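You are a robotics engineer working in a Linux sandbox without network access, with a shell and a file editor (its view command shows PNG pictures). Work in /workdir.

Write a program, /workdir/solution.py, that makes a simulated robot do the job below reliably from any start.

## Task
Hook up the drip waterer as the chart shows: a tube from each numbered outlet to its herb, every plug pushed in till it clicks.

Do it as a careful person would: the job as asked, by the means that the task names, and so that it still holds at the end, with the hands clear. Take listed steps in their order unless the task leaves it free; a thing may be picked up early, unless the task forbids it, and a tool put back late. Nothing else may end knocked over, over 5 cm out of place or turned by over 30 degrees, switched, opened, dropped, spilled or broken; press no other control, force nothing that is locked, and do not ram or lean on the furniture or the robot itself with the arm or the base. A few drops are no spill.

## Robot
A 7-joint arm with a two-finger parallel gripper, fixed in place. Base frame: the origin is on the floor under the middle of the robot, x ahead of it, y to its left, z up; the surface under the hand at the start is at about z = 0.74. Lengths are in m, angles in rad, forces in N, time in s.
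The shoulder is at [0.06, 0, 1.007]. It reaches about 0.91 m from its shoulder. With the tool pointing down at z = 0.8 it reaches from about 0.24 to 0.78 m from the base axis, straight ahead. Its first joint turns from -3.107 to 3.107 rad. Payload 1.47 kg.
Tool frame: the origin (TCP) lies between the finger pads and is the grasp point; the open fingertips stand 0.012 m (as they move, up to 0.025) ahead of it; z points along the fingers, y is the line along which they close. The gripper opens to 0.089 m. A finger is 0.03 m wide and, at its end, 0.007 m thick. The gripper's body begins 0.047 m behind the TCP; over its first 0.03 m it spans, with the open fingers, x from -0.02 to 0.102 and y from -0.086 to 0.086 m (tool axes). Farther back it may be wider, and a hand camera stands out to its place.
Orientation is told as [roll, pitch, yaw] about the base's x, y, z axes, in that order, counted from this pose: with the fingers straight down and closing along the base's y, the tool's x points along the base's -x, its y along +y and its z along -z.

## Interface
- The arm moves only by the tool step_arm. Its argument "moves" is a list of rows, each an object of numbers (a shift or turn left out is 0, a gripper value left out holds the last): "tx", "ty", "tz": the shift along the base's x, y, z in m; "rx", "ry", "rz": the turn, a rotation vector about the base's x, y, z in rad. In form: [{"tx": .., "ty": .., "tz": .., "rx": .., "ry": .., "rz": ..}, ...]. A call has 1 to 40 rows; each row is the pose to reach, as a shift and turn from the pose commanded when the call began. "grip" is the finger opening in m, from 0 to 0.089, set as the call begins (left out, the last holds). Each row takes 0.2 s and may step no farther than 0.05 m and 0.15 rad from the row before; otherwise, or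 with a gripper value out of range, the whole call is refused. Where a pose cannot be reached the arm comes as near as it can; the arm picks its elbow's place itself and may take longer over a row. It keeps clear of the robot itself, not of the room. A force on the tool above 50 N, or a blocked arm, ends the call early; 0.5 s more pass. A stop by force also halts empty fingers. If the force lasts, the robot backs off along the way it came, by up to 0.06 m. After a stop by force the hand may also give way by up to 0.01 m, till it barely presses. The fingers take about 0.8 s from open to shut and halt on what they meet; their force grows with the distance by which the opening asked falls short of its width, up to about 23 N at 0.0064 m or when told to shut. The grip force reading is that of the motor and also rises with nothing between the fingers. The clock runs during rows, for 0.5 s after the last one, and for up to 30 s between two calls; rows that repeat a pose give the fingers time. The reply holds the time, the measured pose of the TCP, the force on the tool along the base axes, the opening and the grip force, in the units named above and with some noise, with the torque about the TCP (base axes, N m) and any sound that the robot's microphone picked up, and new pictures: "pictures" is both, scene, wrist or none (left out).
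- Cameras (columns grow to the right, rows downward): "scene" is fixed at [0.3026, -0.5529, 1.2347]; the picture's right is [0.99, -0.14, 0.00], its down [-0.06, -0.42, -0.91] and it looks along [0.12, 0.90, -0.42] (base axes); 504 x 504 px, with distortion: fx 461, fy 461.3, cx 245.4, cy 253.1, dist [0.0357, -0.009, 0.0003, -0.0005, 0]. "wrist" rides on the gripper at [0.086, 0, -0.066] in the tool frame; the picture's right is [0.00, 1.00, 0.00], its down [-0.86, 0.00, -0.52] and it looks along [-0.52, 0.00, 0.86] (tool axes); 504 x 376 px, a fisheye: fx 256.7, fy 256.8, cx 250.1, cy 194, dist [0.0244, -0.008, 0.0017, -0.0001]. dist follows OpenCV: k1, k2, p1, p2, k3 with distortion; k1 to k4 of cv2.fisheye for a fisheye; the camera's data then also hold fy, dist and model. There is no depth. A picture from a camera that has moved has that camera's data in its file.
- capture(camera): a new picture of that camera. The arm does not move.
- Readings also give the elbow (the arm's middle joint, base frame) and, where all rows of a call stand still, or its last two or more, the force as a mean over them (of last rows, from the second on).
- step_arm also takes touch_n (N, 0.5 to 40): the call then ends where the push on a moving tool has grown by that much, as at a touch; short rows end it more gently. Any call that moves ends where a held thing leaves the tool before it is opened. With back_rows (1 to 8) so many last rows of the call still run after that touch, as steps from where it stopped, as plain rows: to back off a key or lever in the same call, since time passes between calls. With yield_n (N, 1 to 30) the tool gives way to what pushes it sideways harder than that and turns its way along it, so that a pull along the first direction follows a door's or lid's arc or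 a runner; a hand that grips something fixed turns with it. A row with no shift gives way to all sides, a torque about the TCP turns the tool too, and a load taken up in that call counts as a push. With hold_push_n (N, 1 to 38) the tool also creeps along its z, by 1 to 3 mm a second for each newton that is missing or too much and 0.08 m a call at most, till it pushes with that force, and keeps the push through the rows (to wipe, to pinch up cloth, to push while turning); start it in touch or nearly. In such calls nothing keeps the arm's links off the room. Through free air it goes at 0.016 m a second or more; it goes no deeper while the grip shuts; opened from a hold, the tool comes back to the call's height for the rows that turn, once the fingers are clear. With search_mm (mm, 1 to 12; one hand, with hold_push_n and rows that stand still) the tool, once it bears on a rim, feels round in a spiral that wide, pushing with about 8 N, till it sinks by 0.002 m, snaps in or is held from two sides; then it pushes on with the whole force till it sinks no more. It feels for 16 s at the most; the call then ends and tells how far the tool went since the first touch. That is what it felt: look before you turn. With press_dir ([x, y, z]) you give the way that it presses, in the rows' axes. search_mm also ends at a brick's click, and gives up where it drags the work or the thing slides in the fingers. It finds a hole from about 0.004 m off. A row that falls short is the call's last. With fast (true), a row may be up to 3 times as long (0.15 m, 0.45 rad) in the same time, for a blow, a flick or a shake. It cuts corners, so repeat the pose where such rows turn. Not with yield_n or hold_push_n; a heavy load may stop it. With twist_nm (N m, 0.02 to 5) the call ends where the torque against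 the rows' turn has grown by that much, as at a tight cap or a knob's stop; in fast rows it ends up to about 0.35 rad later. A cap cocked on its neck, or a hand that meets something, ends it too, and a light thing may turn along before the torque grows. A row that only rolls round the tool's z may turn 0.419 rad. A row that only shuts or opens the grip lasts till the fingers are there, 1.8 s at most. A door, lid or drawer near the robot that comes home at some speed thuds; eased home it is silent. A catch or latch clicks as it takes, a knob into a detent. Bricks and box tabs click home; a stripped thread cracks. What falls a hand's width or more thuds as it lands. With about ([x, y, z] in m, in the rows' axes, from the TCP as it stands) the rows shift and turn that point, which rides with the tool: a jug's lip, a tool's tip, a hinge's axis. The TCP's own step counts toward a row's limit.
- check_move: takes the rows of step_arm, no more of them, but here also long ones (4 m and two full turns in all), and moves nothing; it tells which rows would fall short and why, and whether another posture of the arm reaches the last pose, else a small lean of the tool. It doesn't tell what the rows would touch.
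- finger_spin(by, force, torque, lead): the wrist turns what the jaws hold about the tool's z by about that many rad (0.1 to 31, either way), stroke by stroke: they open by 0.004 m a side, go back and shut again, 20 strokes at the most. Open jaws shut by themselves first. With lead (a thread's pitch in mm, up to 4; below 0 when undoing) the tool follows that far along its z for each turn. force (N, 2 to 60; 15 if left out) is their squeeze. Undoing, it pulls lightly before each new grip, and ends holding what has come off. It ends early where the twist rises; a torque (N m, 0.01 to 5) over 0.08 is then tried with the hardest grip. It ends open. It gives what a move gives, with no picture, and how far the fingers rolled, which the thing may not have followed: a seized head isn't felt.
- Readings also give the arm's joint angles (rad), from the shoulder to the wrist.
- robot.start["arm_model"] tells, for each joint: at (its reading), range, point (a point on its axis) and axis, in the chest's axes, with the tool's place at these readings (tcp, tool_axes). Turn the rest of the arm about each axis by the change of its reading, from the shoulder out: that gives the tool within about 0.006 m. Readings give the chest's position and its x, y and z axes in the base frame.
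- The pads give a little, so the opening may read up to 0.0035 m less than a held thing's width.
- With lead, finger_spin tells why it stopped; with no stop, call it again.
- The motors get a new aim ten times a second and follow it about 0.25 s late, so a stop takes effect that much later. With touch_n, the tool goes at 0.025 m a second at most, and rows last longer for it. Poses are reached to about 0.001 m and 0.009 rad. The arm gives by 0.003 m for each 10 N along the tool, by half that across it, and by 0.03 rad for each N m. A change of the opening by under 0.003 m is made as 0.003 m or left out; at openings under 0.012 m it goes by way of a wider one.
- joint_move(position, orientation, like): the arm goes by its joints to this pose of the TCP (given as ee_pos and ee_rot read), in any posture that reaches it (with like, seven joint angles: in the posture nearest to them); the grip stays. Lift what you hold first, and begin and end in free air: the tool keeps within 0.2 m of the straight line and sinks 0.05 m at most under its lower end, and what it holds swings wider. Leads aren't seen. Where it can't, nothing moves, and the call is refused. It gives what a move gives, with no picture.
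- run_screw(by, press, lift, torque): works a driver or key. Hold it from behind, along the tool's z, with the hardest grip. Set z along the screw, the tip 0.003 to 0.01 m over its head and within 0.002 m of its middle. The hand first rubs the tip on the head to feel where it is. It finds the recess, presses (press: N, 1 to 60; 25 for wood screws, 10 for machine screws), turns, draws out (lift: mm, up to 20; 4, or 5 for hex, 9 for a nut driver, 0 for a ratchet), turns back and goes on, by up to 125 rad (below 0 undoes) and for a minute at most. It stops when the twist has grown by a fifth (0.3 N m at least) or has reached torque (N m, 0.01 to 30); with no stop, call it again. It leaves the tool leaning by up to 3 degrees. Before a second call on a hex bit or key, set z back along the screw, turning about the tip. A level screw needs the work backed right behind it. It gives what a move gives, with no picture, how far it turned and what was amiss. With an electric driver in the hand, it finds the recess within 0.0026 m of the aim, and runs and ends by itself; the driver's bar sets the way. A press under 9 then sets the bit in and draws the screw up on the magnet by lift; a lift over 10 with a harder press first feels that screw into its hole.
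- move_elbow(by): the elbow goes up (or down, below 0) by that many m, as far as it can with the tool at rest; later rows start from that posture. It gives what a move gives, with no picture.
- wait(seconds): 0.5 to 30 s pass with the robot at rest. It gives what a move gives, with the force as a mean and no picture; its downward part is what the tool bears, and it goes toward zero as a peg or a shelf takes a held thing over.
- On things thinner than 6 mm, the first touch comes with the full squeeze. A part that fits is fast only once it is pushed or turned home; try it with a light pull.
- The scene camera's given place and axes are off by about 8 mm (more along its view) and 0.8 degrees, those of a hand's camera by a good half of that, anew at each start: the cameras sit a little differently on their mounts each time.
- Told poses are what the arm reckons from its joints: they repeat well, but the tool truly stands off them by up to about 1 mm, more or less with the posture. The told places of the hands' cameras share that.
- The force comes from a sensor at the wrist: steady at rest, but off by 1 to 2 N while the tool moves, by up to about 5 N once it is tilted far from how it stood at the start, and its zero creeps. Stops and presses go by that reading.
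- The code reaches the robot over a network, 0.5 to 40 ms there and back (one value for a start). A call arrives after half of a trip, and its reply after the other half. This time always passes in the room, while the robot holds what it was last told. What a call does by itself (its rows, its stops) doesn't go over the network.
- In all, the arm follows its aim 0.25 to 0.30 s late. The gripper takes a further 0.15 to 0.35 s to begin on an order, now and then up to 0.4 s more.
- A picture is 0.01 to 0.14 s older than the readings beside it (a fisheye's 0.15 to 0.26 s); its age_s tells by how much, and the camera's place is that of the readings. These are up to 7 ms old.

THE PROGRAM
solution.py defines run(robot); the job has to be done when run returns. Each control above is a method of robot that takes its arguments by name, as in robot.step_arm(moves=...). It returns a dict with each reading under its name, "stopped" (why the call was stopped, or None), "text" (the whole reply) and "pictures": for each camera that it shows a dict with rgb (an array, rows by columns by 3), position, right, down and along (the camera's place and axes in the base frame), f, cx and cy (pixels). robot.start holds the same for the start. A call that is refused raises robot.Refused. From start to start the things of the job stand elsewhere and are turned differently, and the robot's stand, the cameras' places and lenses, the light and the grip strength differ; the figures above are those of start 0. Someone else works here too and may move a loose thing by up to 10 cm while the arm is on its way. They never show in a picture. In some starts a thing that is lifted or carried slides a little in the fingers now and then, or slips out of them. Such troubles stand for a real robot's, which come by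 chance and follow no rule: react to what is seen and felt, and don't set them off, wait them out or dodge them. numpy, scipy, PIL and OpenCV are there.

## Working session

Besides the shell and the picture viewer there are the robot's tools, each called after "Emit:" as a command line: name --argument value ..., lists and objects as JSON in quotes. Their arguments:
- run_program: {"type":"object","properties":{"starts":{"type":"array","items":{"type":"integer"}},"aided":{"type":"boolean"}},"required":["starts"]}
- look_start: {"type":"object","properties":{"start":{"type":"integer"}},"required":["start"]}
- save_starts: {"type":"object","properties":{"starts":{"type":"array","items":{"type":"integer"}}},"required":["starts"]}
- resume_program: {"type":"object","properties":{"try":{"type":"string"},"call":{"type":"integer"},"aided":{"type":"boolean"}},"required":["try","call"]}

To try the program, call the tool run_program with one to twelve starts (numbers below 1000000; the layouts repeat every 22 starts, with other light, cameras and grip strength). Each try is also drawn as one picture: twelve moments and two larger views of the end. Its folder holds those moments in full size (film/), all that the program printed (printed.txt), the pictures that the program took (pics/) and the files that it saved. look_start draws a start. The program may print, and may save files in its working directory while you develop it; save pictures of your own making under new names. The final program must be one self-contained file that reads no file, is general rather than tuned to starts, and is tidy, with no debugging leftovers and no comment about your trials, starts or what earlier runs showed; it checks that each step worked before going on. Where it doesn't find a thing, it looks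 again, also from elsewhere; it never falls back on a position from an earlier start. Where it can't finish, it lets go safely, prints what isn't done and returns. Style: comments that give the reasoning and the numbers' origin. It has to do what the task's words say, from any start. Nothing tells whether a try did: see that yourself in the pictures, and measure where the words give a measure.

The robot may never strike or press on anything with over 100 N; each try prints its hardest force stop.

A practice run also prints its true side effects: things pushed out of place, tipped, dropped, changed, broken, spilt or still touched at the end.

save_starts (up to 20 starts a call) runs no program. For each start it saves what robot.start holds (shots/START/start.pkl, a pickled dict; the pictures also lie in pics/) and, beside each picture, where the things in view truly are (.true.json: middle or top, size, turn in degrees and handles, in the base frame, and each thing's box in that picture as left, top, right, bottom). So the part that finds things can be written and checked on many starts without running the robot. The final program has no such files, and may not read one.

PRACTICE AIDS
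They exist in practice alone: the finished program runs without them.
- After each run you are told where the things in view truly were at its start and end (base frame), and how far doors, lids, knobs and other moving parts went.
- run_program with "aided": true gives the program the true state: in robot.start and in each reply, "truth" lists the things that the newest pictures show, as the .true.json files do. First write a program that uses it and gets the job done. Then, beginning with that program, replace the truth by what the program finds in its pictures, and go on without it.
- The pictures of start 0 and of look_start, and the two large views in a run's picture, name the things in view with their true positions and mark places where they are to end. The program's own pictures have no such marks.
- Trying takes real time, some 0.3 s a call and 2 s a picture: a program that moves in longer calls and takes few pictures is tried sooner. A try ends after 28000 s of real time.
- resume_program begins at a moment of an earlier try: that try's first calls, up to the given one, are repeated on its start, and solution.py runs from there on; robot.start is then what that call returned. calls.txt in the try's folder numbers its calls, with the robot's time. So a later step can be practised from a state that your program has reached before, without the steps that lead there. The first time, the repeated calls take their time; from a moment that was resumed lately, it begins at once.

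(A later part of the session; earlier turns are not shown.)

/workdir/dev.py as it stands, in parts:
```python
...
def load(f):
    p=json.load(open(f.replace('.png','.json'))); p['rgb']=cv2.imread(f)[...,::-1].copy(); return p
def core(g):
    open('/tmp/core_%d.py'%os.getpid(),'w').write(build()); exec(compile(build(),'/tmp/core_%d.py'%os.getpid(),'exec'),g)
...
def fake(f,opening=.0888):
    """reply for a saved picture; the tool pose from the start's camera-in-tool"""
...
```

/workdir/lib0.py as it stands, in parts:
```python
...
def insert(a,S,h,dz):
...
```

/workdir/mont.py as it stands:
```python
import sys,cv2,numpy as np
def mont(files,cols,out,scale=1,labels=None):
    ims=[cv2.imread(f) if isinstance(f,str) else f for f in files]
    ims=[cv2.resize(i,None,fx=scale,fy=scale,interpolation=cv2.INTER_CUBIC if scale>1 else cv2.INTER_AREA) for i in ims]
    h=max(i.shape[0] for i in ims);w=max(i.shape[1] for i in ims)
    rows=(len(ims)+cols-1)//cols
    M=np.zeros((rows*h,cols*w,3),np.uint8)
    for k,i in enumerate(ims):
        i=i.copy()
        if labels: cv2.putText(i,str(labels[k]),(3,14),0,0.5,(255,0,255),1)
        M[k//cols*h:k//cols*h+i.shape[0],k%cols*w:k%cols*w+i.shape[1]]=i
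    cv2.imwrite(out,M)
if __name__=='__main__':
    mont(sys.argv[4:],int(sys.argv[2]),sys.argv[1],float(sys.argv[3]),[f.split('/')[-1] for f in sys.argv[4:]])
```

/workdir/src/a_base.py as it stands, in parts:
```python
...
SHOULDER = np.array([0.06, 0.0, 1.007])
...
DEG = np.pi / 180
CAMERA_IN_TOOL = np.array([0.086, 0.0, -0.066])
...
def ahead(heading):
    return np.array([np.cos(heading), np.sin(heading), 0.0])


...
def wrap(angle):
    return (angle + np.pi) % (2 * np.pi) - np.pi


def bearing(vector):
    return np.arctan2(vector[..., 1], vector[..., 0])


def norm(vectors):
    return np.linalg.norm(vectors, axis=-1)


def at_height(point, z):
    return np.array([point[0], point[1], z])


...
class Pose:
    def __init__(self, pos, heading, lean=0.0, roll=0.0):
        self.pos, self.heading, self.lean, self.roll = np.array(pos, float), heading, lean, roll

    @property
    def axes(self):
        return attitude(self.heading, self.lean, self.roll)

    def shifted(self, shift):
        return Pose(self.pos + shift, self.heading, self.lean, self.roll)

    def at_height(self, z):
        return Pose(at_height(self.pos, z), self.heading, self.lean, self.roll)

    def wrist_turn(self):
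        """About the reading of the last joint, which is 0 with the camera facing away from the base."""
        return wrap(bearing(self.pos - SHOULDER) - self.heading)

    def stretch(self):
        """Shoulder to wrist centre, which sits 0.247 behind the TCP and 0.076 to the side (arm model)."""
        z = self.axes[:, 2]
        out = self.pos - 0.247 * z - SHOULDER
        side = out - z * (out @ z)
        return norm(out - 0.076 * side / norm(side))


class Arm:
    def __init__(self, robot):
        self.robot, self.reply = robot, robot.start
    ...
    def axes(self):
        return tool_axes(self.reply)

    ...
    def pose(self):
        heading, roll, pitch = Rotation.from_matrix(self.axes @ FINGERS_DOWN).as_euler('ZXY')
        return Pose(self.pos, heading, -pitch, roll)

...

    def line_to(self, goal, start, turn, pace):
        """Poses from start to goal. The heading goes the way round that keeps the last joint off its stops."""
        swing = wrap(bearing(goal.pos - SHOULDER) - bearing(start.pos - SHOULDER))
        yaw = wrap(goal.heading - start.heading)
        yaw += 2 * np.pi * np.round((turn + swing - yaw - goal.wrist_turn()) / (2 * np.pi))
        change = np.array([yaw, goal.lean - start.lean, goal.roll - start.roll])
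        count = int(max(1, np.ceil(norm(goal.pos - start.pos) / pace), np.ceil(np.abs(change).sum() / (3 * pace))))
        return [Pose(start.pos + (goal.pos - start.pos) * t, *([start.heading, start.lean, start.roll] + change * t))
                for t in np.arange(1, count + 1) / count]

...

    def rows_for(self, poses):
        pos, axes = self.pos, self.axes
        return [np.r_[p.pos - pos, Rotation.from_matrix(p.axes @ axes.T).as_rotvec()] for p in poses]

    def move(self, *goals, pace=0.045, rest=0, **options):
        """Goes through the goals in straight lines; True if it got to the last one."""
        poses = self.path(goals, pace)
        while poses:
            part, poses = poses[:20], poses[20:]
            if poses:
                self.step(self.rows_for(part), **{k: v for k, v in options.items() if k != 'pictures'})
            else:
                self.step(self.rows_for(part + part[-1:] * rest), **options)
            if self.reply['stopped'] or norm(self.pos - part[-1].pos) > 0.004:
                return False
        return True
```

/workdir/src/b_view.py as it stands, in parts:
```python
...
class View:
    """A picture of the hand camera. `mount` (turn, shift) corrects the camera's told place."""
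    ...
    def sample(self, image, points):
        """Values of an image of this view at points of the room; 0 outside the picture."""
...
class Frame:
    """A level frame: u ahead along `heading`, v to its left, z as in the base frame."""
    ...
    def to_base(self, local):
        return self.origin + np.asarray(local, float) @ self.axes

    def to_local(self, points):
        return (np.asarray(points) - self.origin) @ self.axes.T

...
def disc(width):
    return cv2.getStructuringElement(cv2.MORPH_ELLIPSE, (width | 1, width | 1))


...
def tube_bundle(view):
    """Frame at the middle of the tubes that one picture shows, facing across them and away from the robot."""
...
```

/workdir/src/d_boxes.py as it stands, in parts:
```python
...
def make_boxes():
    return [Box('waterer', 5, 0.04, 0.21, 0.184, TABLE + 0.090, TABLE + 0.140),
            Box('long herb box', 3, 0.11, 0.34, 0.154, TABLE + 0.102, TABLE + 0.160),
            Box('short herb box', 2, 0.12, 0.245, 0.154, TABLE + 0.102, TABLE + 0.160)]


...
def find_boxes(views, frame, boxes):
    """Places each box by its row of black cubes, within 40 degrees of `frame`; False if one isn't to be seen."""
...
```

View /workdir/v/a.png

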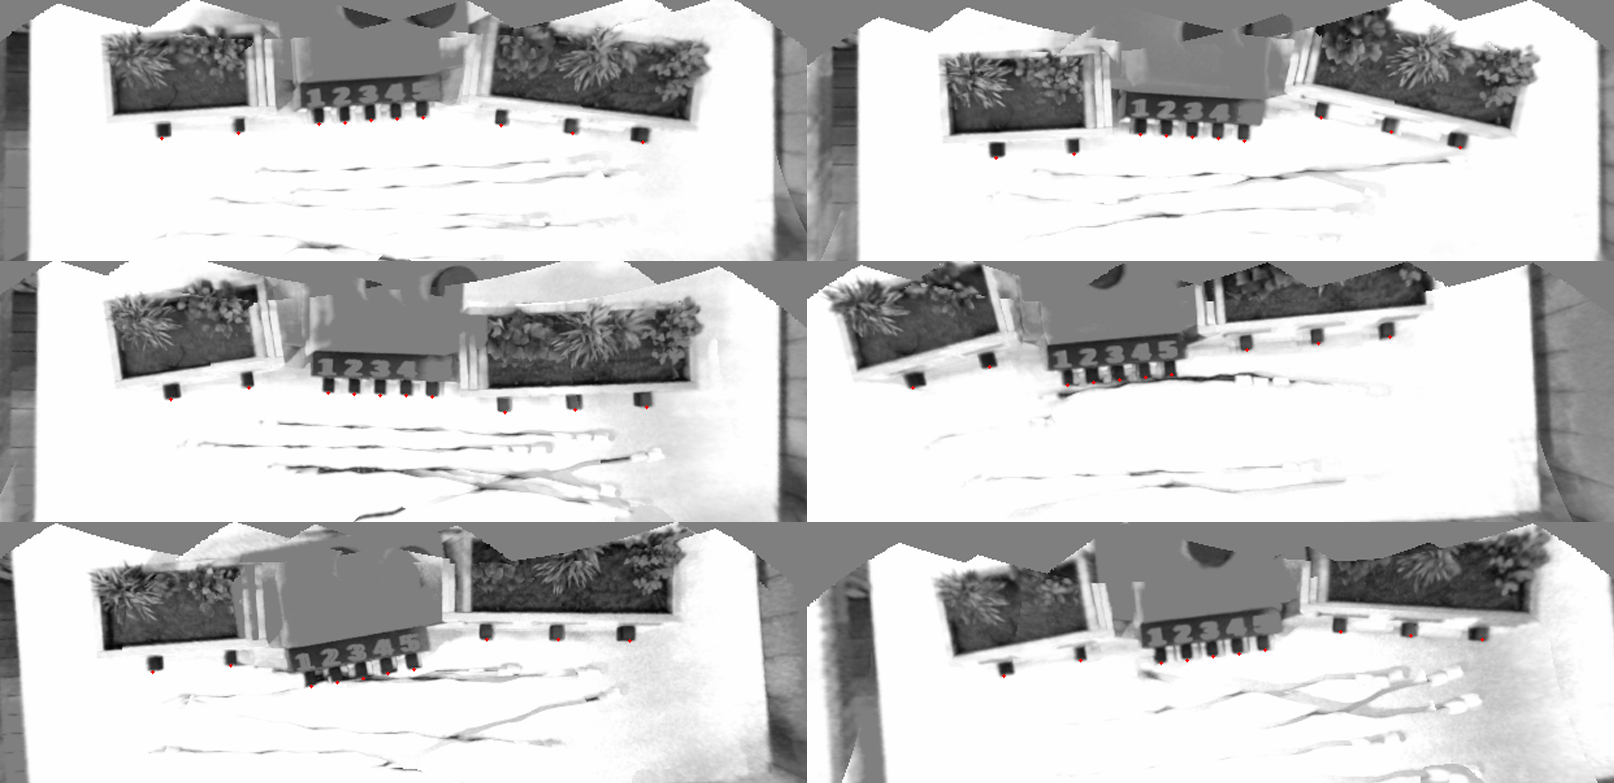

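```bash
cd /workdir; df -h . | tail -1; cat >> dev.py <<'E'
class Logged:
    """passes calls on, keeps the replies (without pixels) and a log"""
    def __init__(s,robot):
        import time
        s.r=robot; s.Refused=robot.Refused; s.start=robot.start; s.log=open('log.txt','w'); s.f=open('replies.pkl','wb'); s.n=0; s.t0=time.time(); s.keep('start',{},robot.start)
    def keep(s,name,kw,r):
        q=dict(r); q['pictures']={c:{k:(cv2.imencode('.png',np.asarray(v)[...,::-1])[1] if k=='rgb' else v) for k,v in p.items()} for c,p in (r.get('pictures') or {}).items()}
        pickle.dump((name,kw,q),s.f); s.f.flush()
    def say(s,*a):
        print(*a,file=s.log,flush=True)
    def __getattr__(s,name):
        def call(**kw):
            import time
            r=getattr(s.r,name)(**kw); s.n+=1; s.keep(name,kw,r)
            if name!='check_move' and 'ee_pos' in r:
                s.say(f"  #{s.n} {name[:4]} n{len(kw.get('moves',[]))}",{k:v for k,v in kw.items() if k not in('moves','pictures')} or '','PIC' if r.get('pictures') else '','t%.0f/%.0f'%(r['clock'],time.time()-s.t0),np.round(r['ee_pos'],4).tolist(),'F',np.round(r['wrist_force'],1).tolist(),'o',r['opening'],'j',np.round(r['joint angles'],1).tolist(),r.get('heard') or '',r['stopped'] or '')
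            else: s.say(f"  #{s.n} {name}",r.get('text','')[:200].replace('\n',' '))
            return r
        return call
def replies(d):
    out=[]; f=open(d+'/replies.pkl','rb')
    while True:
        try: name,kw,r=pickle.load(f)
        except Exception: return out
        for p in r['pictures'].values(): p['rgb']=cv2.imdecode(p['rgb'],1)[...,::-1].copy()
        out.append((name,kw,r))
def shots(d): return [r for _,_,r in replies(d) if 'wrist' in r['pictures']]
class Replay:
    class Refused(Exception): pass
    class End(BaseException): pass
    def __init__(s,d,upto=10**9): s.q=replies(d); s.start=s.q[0][2]; s.n=0; s.upto=upto
    def say(s,*a): print(*a)
    def __getattr__(s,name):
        def call(**kw):
            s.n+=1
            if s.n>=min(len(s.q),s.upto+1) or s.q[s.n][0]!=name: raise Replay.End(s.n)
            return s.q[s.n][2]
        return call
E
python - <<'E'
s=open('/workdir/src/a_base.py').read()
s=s.replace('''                return False
        return True
''','''                return False
        return True

    def travel(self, goal, **options):
        """A move in free air, which swings round the base rather than cutting past it."""
        start = self.pose
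        near, far = (at_height(p.pos - SHOULDER, 0.0) for p in (start, goal))
        swing, yaw = wrap(bearing(far) - bearing(near)), self.yaw_between(start, goal, self.wrist_turn)
        vias = []
        for t in np.linspace(0, 1, int(abs(swing) / 0.35) + 2)[1:-1]:
            pos = SHOULDER + ahead(bearing(near) + swing * t) * (norm(near) + (norm(far) - norm(near)) * t)
            vias.append(Pose(at_height(pos, start.pos[2] + (goal.pos[2] - start.pos[2]) * t), start.heading + yaw * t,
                             start.lean + (goal.lean - start.lean) * t, start.roll + (goal.roll - start.roll) * t))
        return self.move(*vias, goal, **options)
''')
old=s[s.index('    def line_to'):s.index('    def rows_for')]
new='''    @property
    def wrist_turn(self):
        joint = self.reply['joint angles'][6]
        return joint + wrap(self.pose.wrist_turn() - joint)

    @staticmethod
    def yaw_between(start, goal, turn):
        """The change of heading, taken the way round that keeps the last joint off its stops."""
        swing = wrap(bearing(goal.pos - SHOULDER) - bearing(start.pos - SHOULDER))
        yaw = wrap(goal.heading - start.heading)
        return yaw + 2 * np.pi * np.round((turn + swing - yaw - goal.wrist_turn()) / (2 * np.pi))

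    def path(self, goals, pace):
        """Poses along straight lines through the goals, `pace` metres or three times as many radians apart."""
        start, turn, poses = self.pose, self.wrist_turn, []
        for goal in goals:
            change = np.array([self.yaw_between(start, goal, turn), goal.lean - start.lean, goal.roll - start.roll])
            count = int(np.ceil(max(1, norm(goal.pos - start.pos) / pace, np.abs(change).sum() / (3 * pace))))
            poses += [Pose(start.pos + (goal.pos - start.pos) * t, *([start.heading, start.lean, start.roll] + change * t))
                      for t in np.arange(1, count + 1) / count]
            start, turn = goal, goal.wrist_turn()
        return poses

'''
s=s.replace(old,new)
open('/workdir/src/a_base.py','w').write(s)
E
cat > solution.py <<'E'
import sys; sys.path.insert(0,'/workdir')
from dev import *
core(globals())
def run(robot):
    robot=Logged(robot); arm=Arm(robot); Z=np.zeros(6)
    def look(F,u,v,z,lean,turn=0):
        p=Pose([0,0,0],F.heading+turn*DEG,lean*DEG); p.pos=F.to_base([u,v,z])-p.axes@CAMERA_IN_TOOL
        while p.stretch()>.60: p.pos-=.005*ahead(bearing(p.pos-SHOULDER))
        ok=arm.travel(p,rest=2,pictures='wrist')
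        robot.say(u,v,z,ok,round(p.stretch(),3),round(p.wrist_turn(),2))
        return View(arm.reply,Z)
    F=tube_bundle(View(robot.start,Z))
    V=[look(F,0.12,0,1.2,12)]; F=tube_bundle(V[0])
    V+=[look(F,.14,-.2,1.17,10), look(F,.14,.2,1.17,10)]
    B=make_boxes(); ok=find_boxes(V,Frame(F.to_base([.14,0,0]),F.heading),B); robot.say(ok,[b.quality for b in B])
    F=Frame(B[0].frame.origin,bearing(B[2].sockets[0].mouth-B[1].sockets[-1].mouth)-np.pi/2)
    for u,v in [(0,.28),(-.14,.22),(-.22,.03),(.03,-.05),(-.12,-.25),(.02,-.38)]:
        look(F,u,v,1.10,np.arctan2(.09-u,.29)/DEG-10)
    look(F,0.0,.0,1.27,58)
    pickle.dump((F.origin,F.heading),open('F.pkl','wb'))
E
```

```text
/dev/vda        252G  1.8G   80G   3% /
```

Emit:
run_program --starts '[22,25,31,36,37,38,39,41]'

```text
start 22: the program ran to its end; ended at 28 s after 11 calls; force stops 0; side effects: none; picture: runs/016_start22/film.png
truly, at the start (base frame, m): drip tube middle [0.283, 0.233, 0.743]; tube plug middle [0.245, 0.529, 0.747], turned 9.0 degrees; tube plug middle [0.302, -0.064, 0.747], turned -176.0 degrees; drip tube middle [0.259, 0.435, 0.745]; tube plug middle [0.278, 0.731, 0.747], turned 3.0 degrees; tube plug middle [0.237, 0.138, 0.747], turned -180.0 degrees; drip tube middle [0.327, 0.364, 0.743]; tube plug middle [0.343, 0.662, 0.747], turned -3.0 degrees; tube plug middle [0.312, 0.066, 0.747], turned 177.0 degrees; drip tube middle [0.374, 0.219, 0.743]; tube plug middle [0.357, 0.517, 0.747], turned 3.0 degrees; tube plug middle [0.391, -0.079, 0.747], turned -176.0 degrees; drip tube middle [0.405, 0.284, 0.743]; tube plug middle [0.394, 0.582, 0.747], turned 2.0 degrees; tube plug middle [0.415, -0.015, 0.747], turned -177.0 degrees; long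 herb box middle [0.542, 0.033, 0.826], turned -97.0 degrees
truly, at the end (base frame, m): drip tube middle [0.283, 0.233, 0.743]; tube plug middle [0.245, 0.529, 0.747], turned 9.0 degrees; tube plug middle [0.302, -0.064, 0.747], turned -176.0 degrees; drip tube middle [0.259, 0.435, 0.745]; tube plug middle [0.278, 0.731, 0.747], turned 3.0 degrees; tube plug middle [0.237, 0.138, 0.747], turned -180.0 degrees; drip tube middle [0.327, 0.364, 0.743]; tube plug middle [0.343, 0.662, 0.747], turned -3.0 degrees; tube plug middle [0.312, 0.066, 0.747], turned 177.0 degrees; drip tube middle [0.374, 0.219, 0.743]; tube plug middle [0.357, 0.517, 0.747], turned 3.0 degrees; tube plug middle [0.391, -0.079, 0.747], turned -176.0 degrees; drip tube middle [0.405, 0.284, 0.743]; tube plug middle [0.394, 0.582, 0.747], turned 2.0 degrees; tube plug middle [0.415, -0.015, 0.747], turned -177.0 degrees; drip waterer middle [0.578, 0.358, 0.816], turned -86.0 degrees

start 25: the program ran to its end; ended at 28 s after 11 calls; force stops 0; side effects: none; picture: runs/016_start25/film.png
truly, at the start (base frame, m): drip tube middle [0.296, 0.129, 0.743]; tube plug middle [0.222, 0.418, 0.747], turned 13.0 degrees; tube plug middle [0.361, -0.162, 0.747], turned -170.0 degrees; drip tube middle [0.303, 0.167, 0.746]; tube plug middle [0.323, 0.464, 0.749], turned -158.0 degrees; tube plug middle [0.264, -0.129, 0.748], turned -25.0 degrees; drip tube middle [0.326, 0.219, 0.745]; tube plug middle [0.333, 0.517, 0.747], turned 2.0 degrees; tube plug middle [0.293, -0.077, 0.748], turned 174.0 degrees; drip tube middle [0.369, 0.347, 0.743]; tube plug middle [0.371, 0.645, 0.747], turned -1.0 degrees; tube plug middle [0.367, 0.048, 0.747], turned -180.0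 degrees; drip tube middle [0.402, 0.234, 0.743]; tube plug middle [0.414, 0.533, 0.747], turned -3.0 degrees; tube plug middle [0.391, -0.064, 0.747], turned 178.0 degrees; drip waterer middle [0.559, 0.297, 0.816], turned -91.0 degrees
truly, at the end (base frame, m): drip tube middle [0.296, 0.129, 0.743]; tube plug middle [0.222, 0.418, 0.747], turned 13.0 degrees; tube plug middle [0.361, -0.162, 0.747], turned -170.0 degrees; drip tube middle [0.303, 0.167, 0.746]; tube plug middle [0.323, 0.464, 0.749], turned -158.0 degrees; tube plug middle [0.264, -0.129, 0.748], turned -25.0 degrees; drip tube middle [0.326, 0.219, 0.745]; tube plug middle [0.333, 0.517, 0.747], turned 2.0 degrees; tube plug middle [0.293, -0.077, 0.748], turned 174.0 degrees; drip tube middle [0.369, 0.347, 0.743]; tube plug middle [0.371, 0.645, 0.747], turned -1.0 degrees; tube plug middle [0.367, 0.048, 0.747], turned -180.0 degrees; drip tube middle [0.402, 0.234, 0.743]; tube plug middle [0.414, 0.533, 0.747], turned -3.0 degrees; tube plug middle [0.391, -0.064, 0.747], turned 178.0 degrees; drip waterer middle [0.559, 0.297, 0.816], turned -91.0 degrees

start 31: the program ran to its end; ended at 27 s after 10 calls; force stops 0; side effects: none; picture: runs/016_start31/film.png
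truly, at the start (base frame, m): drip tube middle [0.192, -0.218, 0.743]; tube plug middle [0.49, -0.201, 0.747], turned -87.0 degrees; tube plug middle [-0.106, -0.236, 0.747], turned 93.0 degrees; drip tube middle [0.135, -0.229, 0.746]; tube plug middle [0.383, -0.293, 0.753], turned 44.0 degrees; tube plug middle [-0.117, -0.349, 0.747], turned -51.0 degrees; drip tube middle [0.24, -0.31, 0.745]; tube plug middle [0.534, -0.28, 0.747], turned -88.0 degrees; tube plug middle [-0.047, -0.278, 0.753], turned 140.0 degrees; drip tube middle [0.277, -0.286, 0.743]; tube plug middle [0.57, -0.234, 0.747], turned -83.0 degrees; tube plug middle [-0.017, -0.338, 0.747], turned 97.0 degrees; drip tube middle [0.261, -0.377, 0.743]; tube plug middle [0.56, -0.372, 0.747], turned -89.0 degrees; tube plug middle [-0.037, -0.383, 0.747], turned 91.0 degrees; long herb box middle [0.001, -0.513, 0.826], turned -173.0 degrees
truly, at the end (base frame, m): drip tube middle [0.192, -0.218, 0.743]; tube plug middle [0.49, -0.201, 0.747], turned -87.0 degrees; drip tube middle [0.135, -0.229, 0.746]; tube plug middle [0.383, -0.293, 0.753], turned 44.0 degrees; tube plug middle [-0.117, -0.349, 0.747], turned -51.0 degrees; drip tube middle [0.24, -0.31, 0.745]; tube plug middle [0.534, -0.28, 0.747], turned -88.0 degrees; drip tube middle [0.277, -0.286, 0.743]; tube plug middle [0.57, -0.234, 0.747], turned -83.0 degrees; drip tube middle [0.261, -0.377, 0.743]; tube plug middle [0.56, -0.372, 0.747], turned -89.0 degrees; drip waterer middle [0.301, -0.54, 0.816], turned -179.0 degrees; watering chart middle [0.172, -0.766, 0.946], turned -180.0 degrees

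start 36: the program ran to its end; ended at 29 s after 11 calls; force stops 0; side effects: none; picture: runs/016_start36/film.png
truly, at the start (base frame, m): drip tube middle [0.354, 0.122, 0.746]; tube plug middle [0.467, 0.389, 0.747], turned -38.0 degrees; tube plug middle [0.335, -0.17, 0.747], turned -175.0 degrees; drip tube middle [0.313, 0.209, 0.746]; tube plug middle [0.298, 0.501, 0.747], turned 7.0 degrees; tube plug middle [0.227, -0.062, 0.73], turned 151.0 degrees; drip tube middle [0.363, 0.24, 0.743]; tube plug middle [0.364, 0.539, 0.747], turned 0.0 degrees; tube plug middle [0.363, -0.058, 0.747], turned -180.0 degrees; drip tube middle [0.501, 0.31, 0.746]; tube plug middle [0.438, 0.6, 0.747], turned -167.0 degrees; tube plug middle [0.521, 0.016, 0.747], turned -5.0 degrees; drip tube middle [0.524, 0.139, 0.745]; tube plug middle [0.512, 0.436, 0.747], turned -175.0 degrees; tube plug middle [0.495, -0.155, 0.748], turned -35.0 degrees; drip waterer middle [0.62, 0.259, 0.816], turned -88.0 degrees
truly, at the end (base frame, m): drip tube middle [0.354, 0.122, 0.746]; tube plug middle [0.467, 0.389, 0.747], turned -38.0 degrees; tube plug middle [0.335, -0.17, 0.747], turned -175.0 degrees; drip tube middle [0.313, 0.209, 0.746]; tube plug middle [0.298, 0.501, 0.747], turned 7.0 degrees; tube plug middle [0.227, -0.062, 0.73], turned 151.0 degrees; drip tube middle [0.363, 0.24, 0.743]; tube plug middle [0.364, 0.539, 0.747], turned 0.0 degrees; tube plug middle [0.363, -0.058, 0.747], turned -180.0 degrees; drip tube middle [0.501, 0.31, 0.746]; tube plug middle [0.438, 0.6, 0.747], turned -167.0 degrees; tube plug middle [0.521, 0.016, 0.747], turned -5.0 degrees; drip tube middle [0.524, 0.139, 0.745]; tube plug middle [0.512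, 0.436, 0.747], turned -175.0 degrees; tube plug middle [0.495, -0.155, 0.748], turned -35.0 degrees; drip waterer middle [0.62, 0.259, 0.816], turned -88.0 degrees

start 37: the program ran to its end; ended at 28 s after 11 calls; force stops 0; side effects: none; picture: runs/016_start37/film.png
truly, at the start (base frame, m): drip tube middle [0.295, 0.403, 0.743]; tube plug middle [0.294, 0.701, 0.747], turned 0.0 degrees; tube plug middle [0.297, 0.104, 0.747], turned -179.0 degrees; drip tube middle [0.443, 0.475, 0.745]; tube plug middle [0.401, 0.771, 0.748], turned 9.0 degrees; tube plug middle [0.507, 0.186, 0.748], turned -117.0 degrees; drip tube middle [0.373, 0.291, 0.743]; tube plug middle [0.387, 0.589, 0.747], turned -3.0 degrees; tube plug middle [0.359, -0.007, 0.747], turned 178.0 degrees; drip tube middle [0.43, 0.246, 0.743]; tube plug middle [0.422, 0.544, 0.748], turned 2.0 degrees; tube plug middle [0.438, -0.053, 0.747], turned -178.0 degrees; drip tube middle [0.475, 0.304, 0.743]; tube plug middle [0.462, 0.602, 0.747], turned 3.0 degrees; tube plug middle [0.487, 0.006, 0.747], turned -177.0 degrees
truly, at the end (base frame, m): drip tube middle [0.295, 0.403, 0.743]; tube plug middle [0.294, 0.701, 0.747], turned 0.0 degrees; tube plug middle [0.297, 0.104, 0.747], turned -179.0 degrees; drip tube middle [0.443, 0.475, 0.745]; tube plug middle [0.401, 0.771, 0.748], turned 9.0 degrees; tube plug middle [0.507, 0.186, 0.748], turned -117.0 degrees; drip tube middle [0.373, 0.291, 0.743]; tube plug middle [0.387, 0.589, 0.747], turned -3.0 degrees; tube plug middle [0.359, -0.007, 0.747], turned 178.0 degrees; drip tube middle [0.43, 0.246, 0.743]; tube plug middle [0.422, 0.544, 0.748], turned 2.0 degrees; tube plug middle [0.438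, -0.053, 0.747], turned -178.0 degrees; drip tube middle [0.475, 0.304, 0.743]; tube plug middle [0.462, 0.602, 0.747], turned 3.0 degrees; tube plug middle [0.487, 0.006, 0.747], turned -177.0 degrees; drip waterer middle [0.612, 0.412, 0.816], turned -91.0 degrees

start 38: the program ran to its end; ended at 26 s after 10 calls; force stops 0; side effects: none; picture: runs/016_start38/film.png
truly, at the start (base frame, m): drip tube middle [0.23, -0.267, 0.743]; tube plug middle [0.521, -0.201, 0.747], turned -79.0 degrees; tube plug middle [-0.061, -0.328, 0.747], turned 99.0 degrees; drip tube middle [0.451, -0.249, 0.745]; tube plug middle [0.747, -0.285, 0.747], turned 85.0 degrees; tube plug middle [0.171, -0.16, 0.747], turned -120.0 degrees; drip tube middle [0.339, -0.289, 0.745]; tube plug middle [0.631, -0.35, 0.747], turned 73.0 degrees; tube plug middle [0.044, -0.244, 0.747], turned -99.0 degrees; drip tube middle [0.412, -0.383, 0.743]; tube plug middle [0.711, -0.377, 0.747], turned -91.0 degrees; tube plug middle [0.114, -0.388, 0.747], turned -93.0 degrees; drip tube middle [0.27, -0.386, 0.745]; tube plug middle [0.566, -0.423, 0.747], turned 79.0 degrees; tube plug middle [-0.027, -0.373, 0.747], turned -91.0 degrees; long herb box middle [0.037, -0.509, 0.826], turned 175.0 degrees
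truly, at the end (base frame, m): drip tube middle [0.23, -0.267, 0.743]; tube plug middle [0.521, -0.201, 0.747], turned -79.0 degrees; tube plug middle [-0.061, -0.328, 0.747], turned 99.0 degrees; drip tube middle [0.451, -0.249, 0.745]; tube plug middle [0.747, -0.285, 0.747], turned 85.0 degrees; tube plug middle [0.171, -0.16, 0.747], turned -120.0 degrees; drip tube middle [0.339, -0.289, 0.745]; tube plug middle [0.631, -0.35, 0.747], turned 73.0 degrees; tube plug middle [0.044, -0.244, 0.747], turned -99.0 degrees; drip tube middle [0.412, -0.383, 0.743]; tube plug middle [0.711, -0.377, 0.747], turned -91.0 degrees; tube plug middle [0.114, -0.388, 0.747], turned -93.0 degrees; drip tube middle [0.27, -0.386, 0.745]; tube plug middle [0.566, -0.423, 0.747], turned 79.0 degrees; tube plug middle [-0.027, -0.373, 0.747], turned -91.0 degrees; drip waterer middle [0.357, -0.488, 0.816], turned -174.0 degrees

start 39: the program ran to its end; ended at 26 s after 10 calls; force stops 0; side effects: none; picture: runs/016_start39/film.png
truly, at the start (base frame, m): drip tube middle [0.268, -0.261, 0.745]; tube plug middle [0.557, -0.189, 0.747], turned -79.0 degrees; tube plug middle [-0.022, -0.331, 0.747], turned 105.0 degrees; drip tube middle [0.486, -0.332, 0.746]; tube plug middle [0.784, -0.336, 0.747], turned -90.0 degrees; tube plug middle [0.19, -0.352, 0.748], turned 112.0 degrees; drip tube middle [0.347, -0.244, 0.743]; tube plug middle [0.643, -0.271, 0.747], turned -91.0 degrees; tube plug middle [0.05, -0.241, 0.747], turned 96.0 degrees; drip tube middle [0.386, -0.374, 0.745]; tube plug middle [0.682, -0.398, 0.747], turned -86.0 degrees; tube plug middle [0.093, -0.322, 0.747], turned 83.0 degrees; drip tube middle [0.475, -0.341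, 0.743]; tube plug middle [0.767, -0.284, 0.747], turned -83.0 degrees; tube plug middle [0.184, -0.404, 0.747], turned -82.0 degrees
truly, at the end (base frame, m): drip tube middle [0.268, -0.261, 0.745]; tube plug middle [0.557, -0.189, 0.747], turned -79.0 degrees; tube plug middle [-0.022, -0.331, 0.747], turned 105.0 degrees; drip tube middle [0.486, -0.332, 0.746]; tube plug middle [0.784, -0.336, 0.747], turned -90.0 degrees; tube plug middle [0.19, -0.352, 0.748], turned 112.0 degrees; drip tube middle [0.347, -0.244, 0.743]; tube plug middle [0.643, -0.271, 0.747], turned -91.0 degrees; drip tube middle [0.386, -0.374, 0.745]; tube plug middle [0.682, -0.398, 0.747], turned -86.0 degrees; drip tube middle [0.475, -0.341, 0.743]; tube plug middle [0.767, -0.284, 0.747], turned -83.0 degrees; tube plug middle [0.184, -0.404, 0.747], turned -82.0 degrees; drip waterer middle [0.399, -0.52, 0.816], turned -175.0 degrees; watering chart middle [0.369, -0.756, 0.946], turned -177.0 degrees

start 41: the program ran to its end; ended at 25 s after 10 calls; force stops 0; side effects: none; picture: runs/016_start41/film.png
truly, at the start (base frame, m): drip tube middle [0.253, -0.198, 0.743]; tube plug middle [0.551, -0.205, 0.747], turned -92.0 degrees; tube plug middle [-0.046, -0.191, 0.747], turned 89.0 degrees; drip tube middle [0.353, -0.234, 0.743]; tube plug middle [0.651, -0.212, 0.747], turned -86.0 degrees; tube plug middle [0.055, -0.255, 0.747], turned 95.0 degrees; drip tube middle [0.205, -0.29, 0.743]; tube plug middle [0.503, -0.269, 0.747], turned -86.0 degrees; tube plug middle [-0.092, -0.312, 0.747], turned 95.0 degrees; drip tube middle [0.324, -0.308, 0.743]; tube plug middle [0.622, -0.3, 0.747], turned -89.0 degrees; tube plug middle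 [0.026, -0.317, 0.747], turned 92.0 degrees; drip tube middle [0.268, -0.348, 0.743]; tube plug middle [0.567, -0.343, 0.747], turned -89.0 degrees; tube plug middle [-0.03, -0.354, 0.747], turned 91.0 degrees; drip waterer middle [0.349, -0.537, 0.816], turned -180.0 degrees
truly, at the end (base frame, m): drip tube middle [0.253, -0.198, 0.743]; tube plug middle [0.551, -0.205, 0.747], turned -92.0 degrees; tube plug middle [-0.046, -0.191, 0.747], turned 89.0 degrees; drip tube middle [0.353, -0.234, 0.743]; tube plug middle [0.651, -0.212, 0.747], turned -86.0 degrees; tube plug middle [0.055, -0.255, 0.747], turned 95.0 degrees; drip tube middle [0.205, -0.29, 0.743]; tube plug middle [0.503, -0.269, 0.747], turned -86.0 degrees; tube plug middle [-0.092, -0.312, 0.747], turned 95.0 degrees; drip tube middle [0.324, -0.308, 0.743]; tube plug middle [0.622, -0.3, 0.747], turned -89.0 degrees; tube plug middle [0.026, -0.317, 0.747], turned 92.0 degrees; drip tube middle [0.268, -0.348, 0.743]; tube plug middle [0.567, -0.343, 0.747], turned -89.0 degrees; tube plug middle [-0.03, -0.354, 0.747], turned 91.0 degrees; drip waterer middle [0.349, -0.537, 0.816], turned -180.0 degrees
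```

```bash
cd /workdir; cat runs/016_start38/log.txt | cut -c1-200; python - <<'E'
from dev import *
ims=[r['pictures']['wrist']['rgb'][...,::-1] for r in shots('runs/016_start38')][4:]+[r['pictures']['wrist']['rgb'][...,::-1] for r in shots('runs/016_start36')][6:]
mont(ims,3,'v/a.png')
E
```

```text
  #1 step n16  PIC t4/4 [0.1982, -0.3319, 1.1171] F [-0.4, 0.7, 0.8] o 0.0888 j [-1.3, -0.6, 0.1, 2.2, -0.0, 1.3, 0.5]  
0.12 0 1.2 True 0.415 0.47
  #2 step n5  PIC t6/5 [0.108, -0.3479, 1.0908] F [0.0, 0.7, 0.6] o 0.0888 j [-1.3, -0.6, -0.0, 2.2, -0.1, 1.3, 0.3]  
0.14 -0.2 1.17 True 0.391 0.21
  #3 step n13  PIC t9/9 [0.507, -0.3784, 1.0897] F [-0.2, 0.6, 0.3] o 0.0888 j [-1.0, 0.3, 0.4, 1.3, -0.3, 1.4, 1.1]  
0.14 0.2 1.17 True 0.581 0.95
True [[0.7, 0.32], [0.99], [1.22, 0.56]]
  #4 step n5  PIC t12/14 [0.6041, -0.3156, 1.0246] F [-0.4, 0.5, 0.5] o 0.0888 j [-0.8, 0.5, 0.4, 1.2, -0.3, 1.4, 1.2]  
0 0.28 1.1 True 0.597 1.05
  #5 step n5  PIC t14/16 [0.5637, -0.2171, 1.0006] F [-0.7, 1.8, 1.1] o 0.0888 j [-0.6, 0.2, 0.4, 1.8, -0.6, 1.1, 1.6]  
-0.14 0.22 1.1 True 0.482 1.17
  #6 step n7  PIC t16/19 [0.3737, -0.1514, 0.995] F [-0.9, 2.1, 1.6] o 0.0888 j [-0.6, -0.6, 0.4, 2.6, -0.5, 1.0, 1.6]  
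-0.22 0.03 1.1 True 0.298 1.13
  #7 step n8  PIC t18/22 [0.2923, -0.3457, 1.0323] F [-0.1, 0.1, -0.1] o 0.0888 j [-0.6, -0.2, -0.3, 2.1, -0.1, 1.2, 0.7]  
0.03 -0.05 1.1 True 0.429 0.6
  #8 step n8  PIC t21/25 [0.0925, -0.229, 1.0028] F [-0.8, 1.4, 1.3] o 0.0888 j [-0.4, -1.6, -0.4, 2.9, -0.8, 1.6, 1.0]  
-0.12 -0.25 1.1 True 0.194 0.15
  #9 step n7  PIC t23/27 [-0.0377, -0.3356, 1.0288] F [-0.1, 0.4, 0.2] o 0.0888 j [-0.3, -1.3, -0.9, 2.2, -0.9, 1.8, 0.6]  
0.02 -0.38 1.1 True 0.369 -0.28
  #10 step n13  PIC t26/31 [0.3419, -0.4099, 1.1621] F [-1.5, 3.0, 1.8] o 0.0888 j [0.2, -0.6, -0.7, 2.2, -1.4, 1.2, 1.5]  
0.0 0.0 1.27 True 0.374 0.61
```

View /workdir/v/a.png

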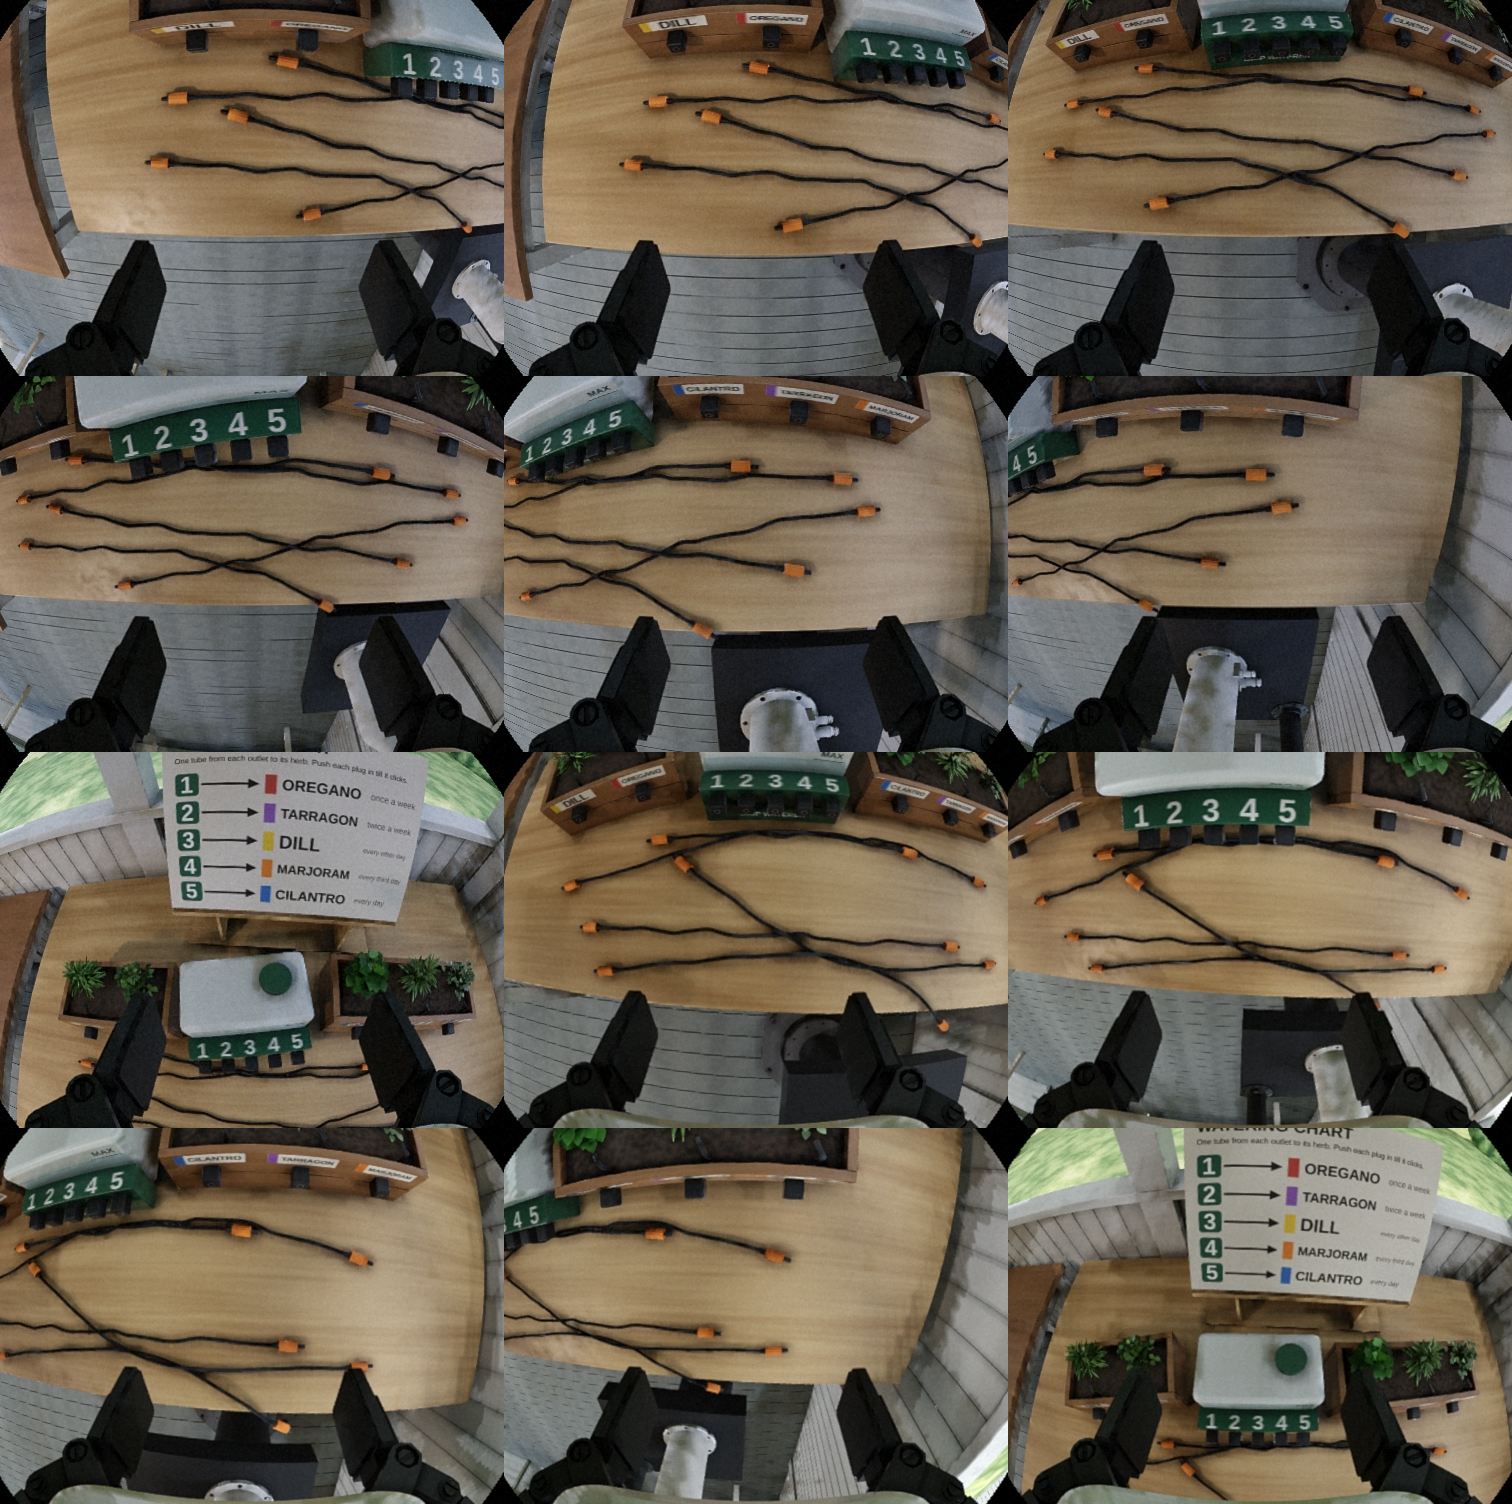

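```bash
cd /workdir; cat > t9.py <<'E'
from dev import *
core(globals())
out=[];o2=[]
for d in sorted(glob.glob('runs/016_start*')):
    R=shots(d); V=[View(r,np.zeros(6)) for r in R]; F=Frame(*pickle.load(open(d+'/F.pkl','rb')))
    B=make_boxes(); ok=find_boxes(V[4:10],F,B); print(d,ok,[getattr(b,'quality',0) for b in B])
    row=[]
    for b in B[:0:-1]:
        for k in b.sockets:
            v=min(V[4:10],key=lambda v:abs(b.frame.to_local(v.pos)[1]-k.offset)+3*abs(b.frame.to_local(v.pos)[0]+.16))
            z,vv=np.meshgrid(np.arange(.045,-.005,-.0005),np.arange(.065,-.065,-.0005),indexing='ij')
            im=v.sample(v.rgb,b.frame.to_base(np.stack([z*0+CUBE,vv+k.offset,z+SOCKET_Z],-1)))[...,::-1].astype(np.uint8).copy()
            for x in range(10,260,20): im[:3,x]=255
            for y in range(10,100,20): im[y,:3]=255
            row.append(im)
    out+=row
mont(out,5,'v/a.png')
E
python t9.py
```

```text
runs/016_start22 True [[0.96], [1.05, 0.33], [1.11, 0.41]]
runs/016_start25 True [[0.98], [1.1], [1.09, 0.44]]
runs/016_start31 True [[0.95], [1.11, 0.37], [1.13, 0.45]]
runs/016_start36 True [[0.66], [1.07], [1.01, 0.4]]
runs/016_start37 True [[0.97], [1.07], [0.97]]
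runs/016_start38 True [[0.64, 0.27], [0.97], [1.01, 0.42, 0.36]]
runs/016_start39 True [[1.06], [1.11], [1.06, 0.38]]
runs/016_start41 True [[0.97], [1.05, 0.34], [1.02, 0.49, 0.39]]
```

View /workdir/v/a.png

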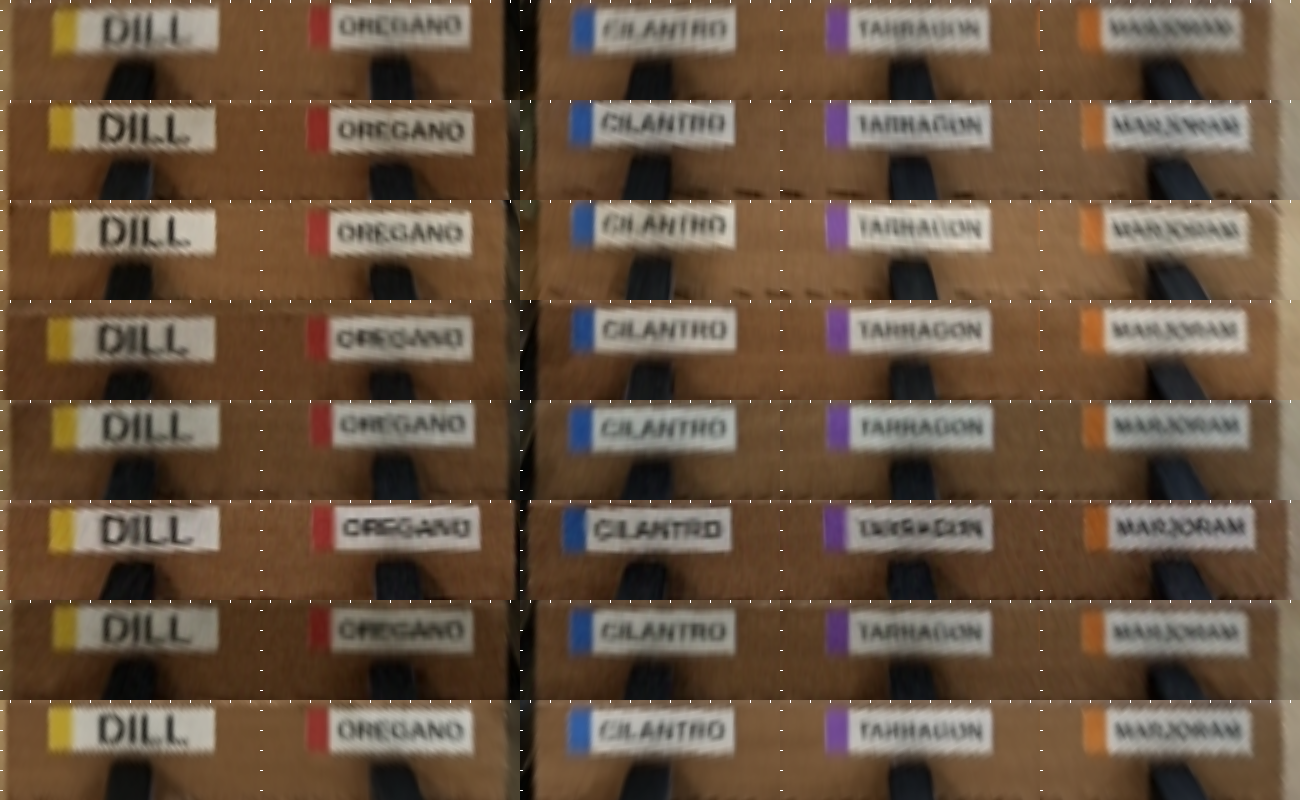

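```bash
cd /workdir; cat > src/f_chart.py <<'E'


# ---------------------------------------------------------------- the chart and the labels

def hue_of(colour, white):
    """Colour against the white beside it, without its brightness."""
    shares = np.asarray(colour) / white
    return shares / shares.sum()


def chart_colours(view, row):
    """The swatch that each of the chart's lines ends in, from the first line down; None if it can't be read."""
    # The picture is straightened onto a plane about where the chart leans, 0.33 behind the sockets.
    up, left = np.meshgrid(np.arange(0.25, -0.25, -0.00125), np.arange(0.4, -0.4, -0.00125), indexing='ij')
    rgb = view.sample(view.rgb, row.to_base(np.stack([0.33 + 0.45 * up, left, TABLE + 0.2 + 0.9 * up], -1)))
    rgb = cv2.GaussianBlur(rgb, (0, 0), 1.0)
    paper = cv2.blur(cv2.morphologyEx(rgb, cv2.MORPH_CLOSE, disc(41)), (9, 9)) + 1
    shares = rgb / paper
    coloured = (np.ptp(shares, axis=-1) > 0.2 * shares.max(-1)) & (np.ptp(paper, axis=-1) < 0.3 * paper.max(-1))
    labels, _ = ndimage.label(ndimage.binary_opening(coloured, np.ones((3, 3))))
    spots = []
    for k, window in enumerate(ndimage.find_objects(labels)):
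        spot = labels[window] == k + 1
        if 12 < spot.shape[0] < 50 and 6 < spot.shape[1] < 50 and spot.mean() > 0.4:
            core = ndimage.binary_erosion(spot) | (ndimage.distance_transform_edt(spot) >= 2)
            spots.append(([(w.start + w.stop) / 2 for w in window], hue_of(np.median(shares[window][core], axis=0), 1.0)))
    places, hues = (np.array(x) for x in zip(*spots)) if len(spots) >= 10 else (np.empty((0, 2)), None)
    numbers, swatches = [], []
    for first, last in itertools.permutations(range(len(places)), 2):
        way = (places[last] - places[first]) / 4
        if 20 < way[0] < 70 and abs(way[1]) < 0.4 * way[0]:
            gaps = norm(places[first] + np.arange(5)[:, None, None] * way - places)
            column = gaps.argmin(1)
            if gaps.min(1).max() < 0.22 * way[0]:
                (numbers if np.ptp(hues[column], axis=0).max() < 0.12 else swatches).append(column)
    # Five number tiles of one colour stand on the left; a level arrow leads from each to its swatch.
    for tiles, column in itertools.product(numbers, swatches):
        arrows = places[column] - places[tiles]
        if (arrows[:, 1] > 0).all() and (np.abs(arrows[:, 0]) < 0.2 * arrows[:, 1]).all():
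            return hues[column]
    return None


def tag_colour(views, socket):
    """The colour tag at the left end of the white label, 0.07 by 0.022, that sits above a herb's socket."""
    up, left = np.meshgrid(np.arange(55, 5, -1) * 0.001, np.arange(55, -55, -1) * 0.001, indexing='ij')
    points = socket.box.frame.to_base(np.stack([np.full_like(up, CUBE), left + socket.offset, up + SOCKET_Z], -1))
    readings = []
    for view in views:
        way = points[25, 20] - view.pos
        facing = way @ ahead(socket.heading) / norm(way) ** 2
        if facing > 0.7 and view.sample(view.seen, points[10:40]).min() > 0.5:
            rgb = view.sample(view.rgb, points)
            white = cv2.blur(cv2.dilate(rgb.min(-1), np.ones((1, 3))), (69, 21))[15:36, 51:72]
            row, column = np.add(np.unravel_index(white.argmax(), white.shape), (15, 51))
            paper = np.percentile(rgb[row - 9:row + 10, column - 30:column + 30], 85, axis=(0, 1))
            tag = np.median(rgb[row - 6:row + 7, column - 43:column - 36], axis=(0, 1))
            readings.append((facing, hue_of(tag, paper)))
    return max(readings, key=lambda r: r[0])[1] if readings else None


def match_herbs(swatches, tags):
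    """For each line of the chart the index of its herb; None unless every tag is clearly nearest to one swatch."""
    if swatches is None or any(tag is None for tag in tags):
        return None
    gaps = norm(swatches[:, None] - np.array(tags))
    ranked = sorted((gaps[range(5), order].sum(), order) for order in itertools.permutations(range(5)))
    clear = ranked[1][0] - ranked[0][0] > 0.05 and gaps[range(5), ranked[0][1]].max() < 0.15
    return ranked[0][1] if clear else None
E
cat > t9.py <<'E'
from dev import *
core(globals())
for d in sorted(glob.glob('runs/016_start*')):
    R=shots(d); V=[View(r,np.zeros(6)) for r in R]; F=Frame(*pickle.load(open(d+'/F.pkl','rb')))
    B=make_boxes(); ok=find_boxes(V[4:10],F,B)
    sw=chart_colours(V[10],F); tags=[tag_colour(V[4:10],k) for b in B[:0:-1] for k in b.sockets]
    m=match_herbs(sw,tags); print(d,m, sw is not None and norm(sw[:,None]-np.array(tags))[range(5),(1,3,0,4,2)].round(2))
print(sw.round(2),np.round(tags,2))
for d in sorted(glob.glob('runs/01[34]_start*')):
    fs=sorted(glob.glob(d+'/pics/*wrist.png')); V=[View(fake(f),np.zeros(6)) for f in fs[1:2]+fs[-1:]]; F=tube_bundle(V[0]); F=Frame(F.to_base([.14,0,0]),F.heading)
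    sw=chart_colours(V[1],F); print(d[-2:],match_herbs(sw,tags),sw is None,end='; ')
E
python t9.py
```

```text
runs/016_start22 (1, 3, 0, 4, 2) [0.06 0.02 0.03 0.05 0.05]
runs/016_start25 (1, 3, 0, 4, 2) [0.06 0.02 0.04 0.01 0.06]
runs/016_start31 (1, 3, 0, 4, 2) [0.04 0.01 0.06 0.01 0.05]
runs/016_start36 (1, 3, 0, 4, 2) [0.08 0.02 0.05 0.04 0.06]
runs/016_start37 (1, 3, 0, 4, 2) [0.08 0.02 0.06 0.07 0.05]
runs/016_start38 (1, 3, 0, 4, 2) [0.05 0.03 0.01 0.02 0.01]
runs/016_start39 (1, 3, 0, 4, 2) [0.08 0.02 0.05 0.05 0.06]
runs/016_start41 (1, 3, 0, 4, 2) [0.04 0.01 0.04 0.03 0.05]
[[0.54 0.24 0.22]
 [0.33 0.23 0.43]
 [0.43 0.39 0.17]
 [0.49 0.33 0.18]
 [0.2  0.31 0.49]] [[0.46 0.4  0.14]
 [0.57 0.22 0.2 ]
 [0.17 0.3  0.53]
 [0.33 0.22 0.45]
 [0.51 0.33 0.16]]
22 (1, 3, 0, 4, 2) False; 23 (1, 3, 0, 4, 2) False; 24 (1, 3, 0, 4, 2) False; 25 (1, 3, 0, 4, 2) False; 26 (1, 3, 0, 4, 2) False; 27 (1, 3, 0, 4, 2) False; 28 None True; 29 (1, 3, 0, 4, 2) False; 30 (1, 3, 0, 4, 2) False; 31 (1, 3, 0, 4, 2) False; 32 (1, 3, 0, 4, 2) False; 33 (1, 3, 0, 4, 2) False; 34 (1, 3, 0, 4, 2) False; 35 (1, 3, 0, 4, 2) False; 36 (1, 3, 0, 4, 2) False; 37 (1, 3, 0, 4, 2) False; 38 (1, 3, 0, 4, 2) False; 39 (1, 3, 0, 4, 2) False; 40 (1, 3, 0, 4, 2) False; 41 (1, 3, 0, 4, 2) False; 42 (1, 3, 0, 4, 2) False; 43 (1, 3, 0, 4, 2) False; 
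```

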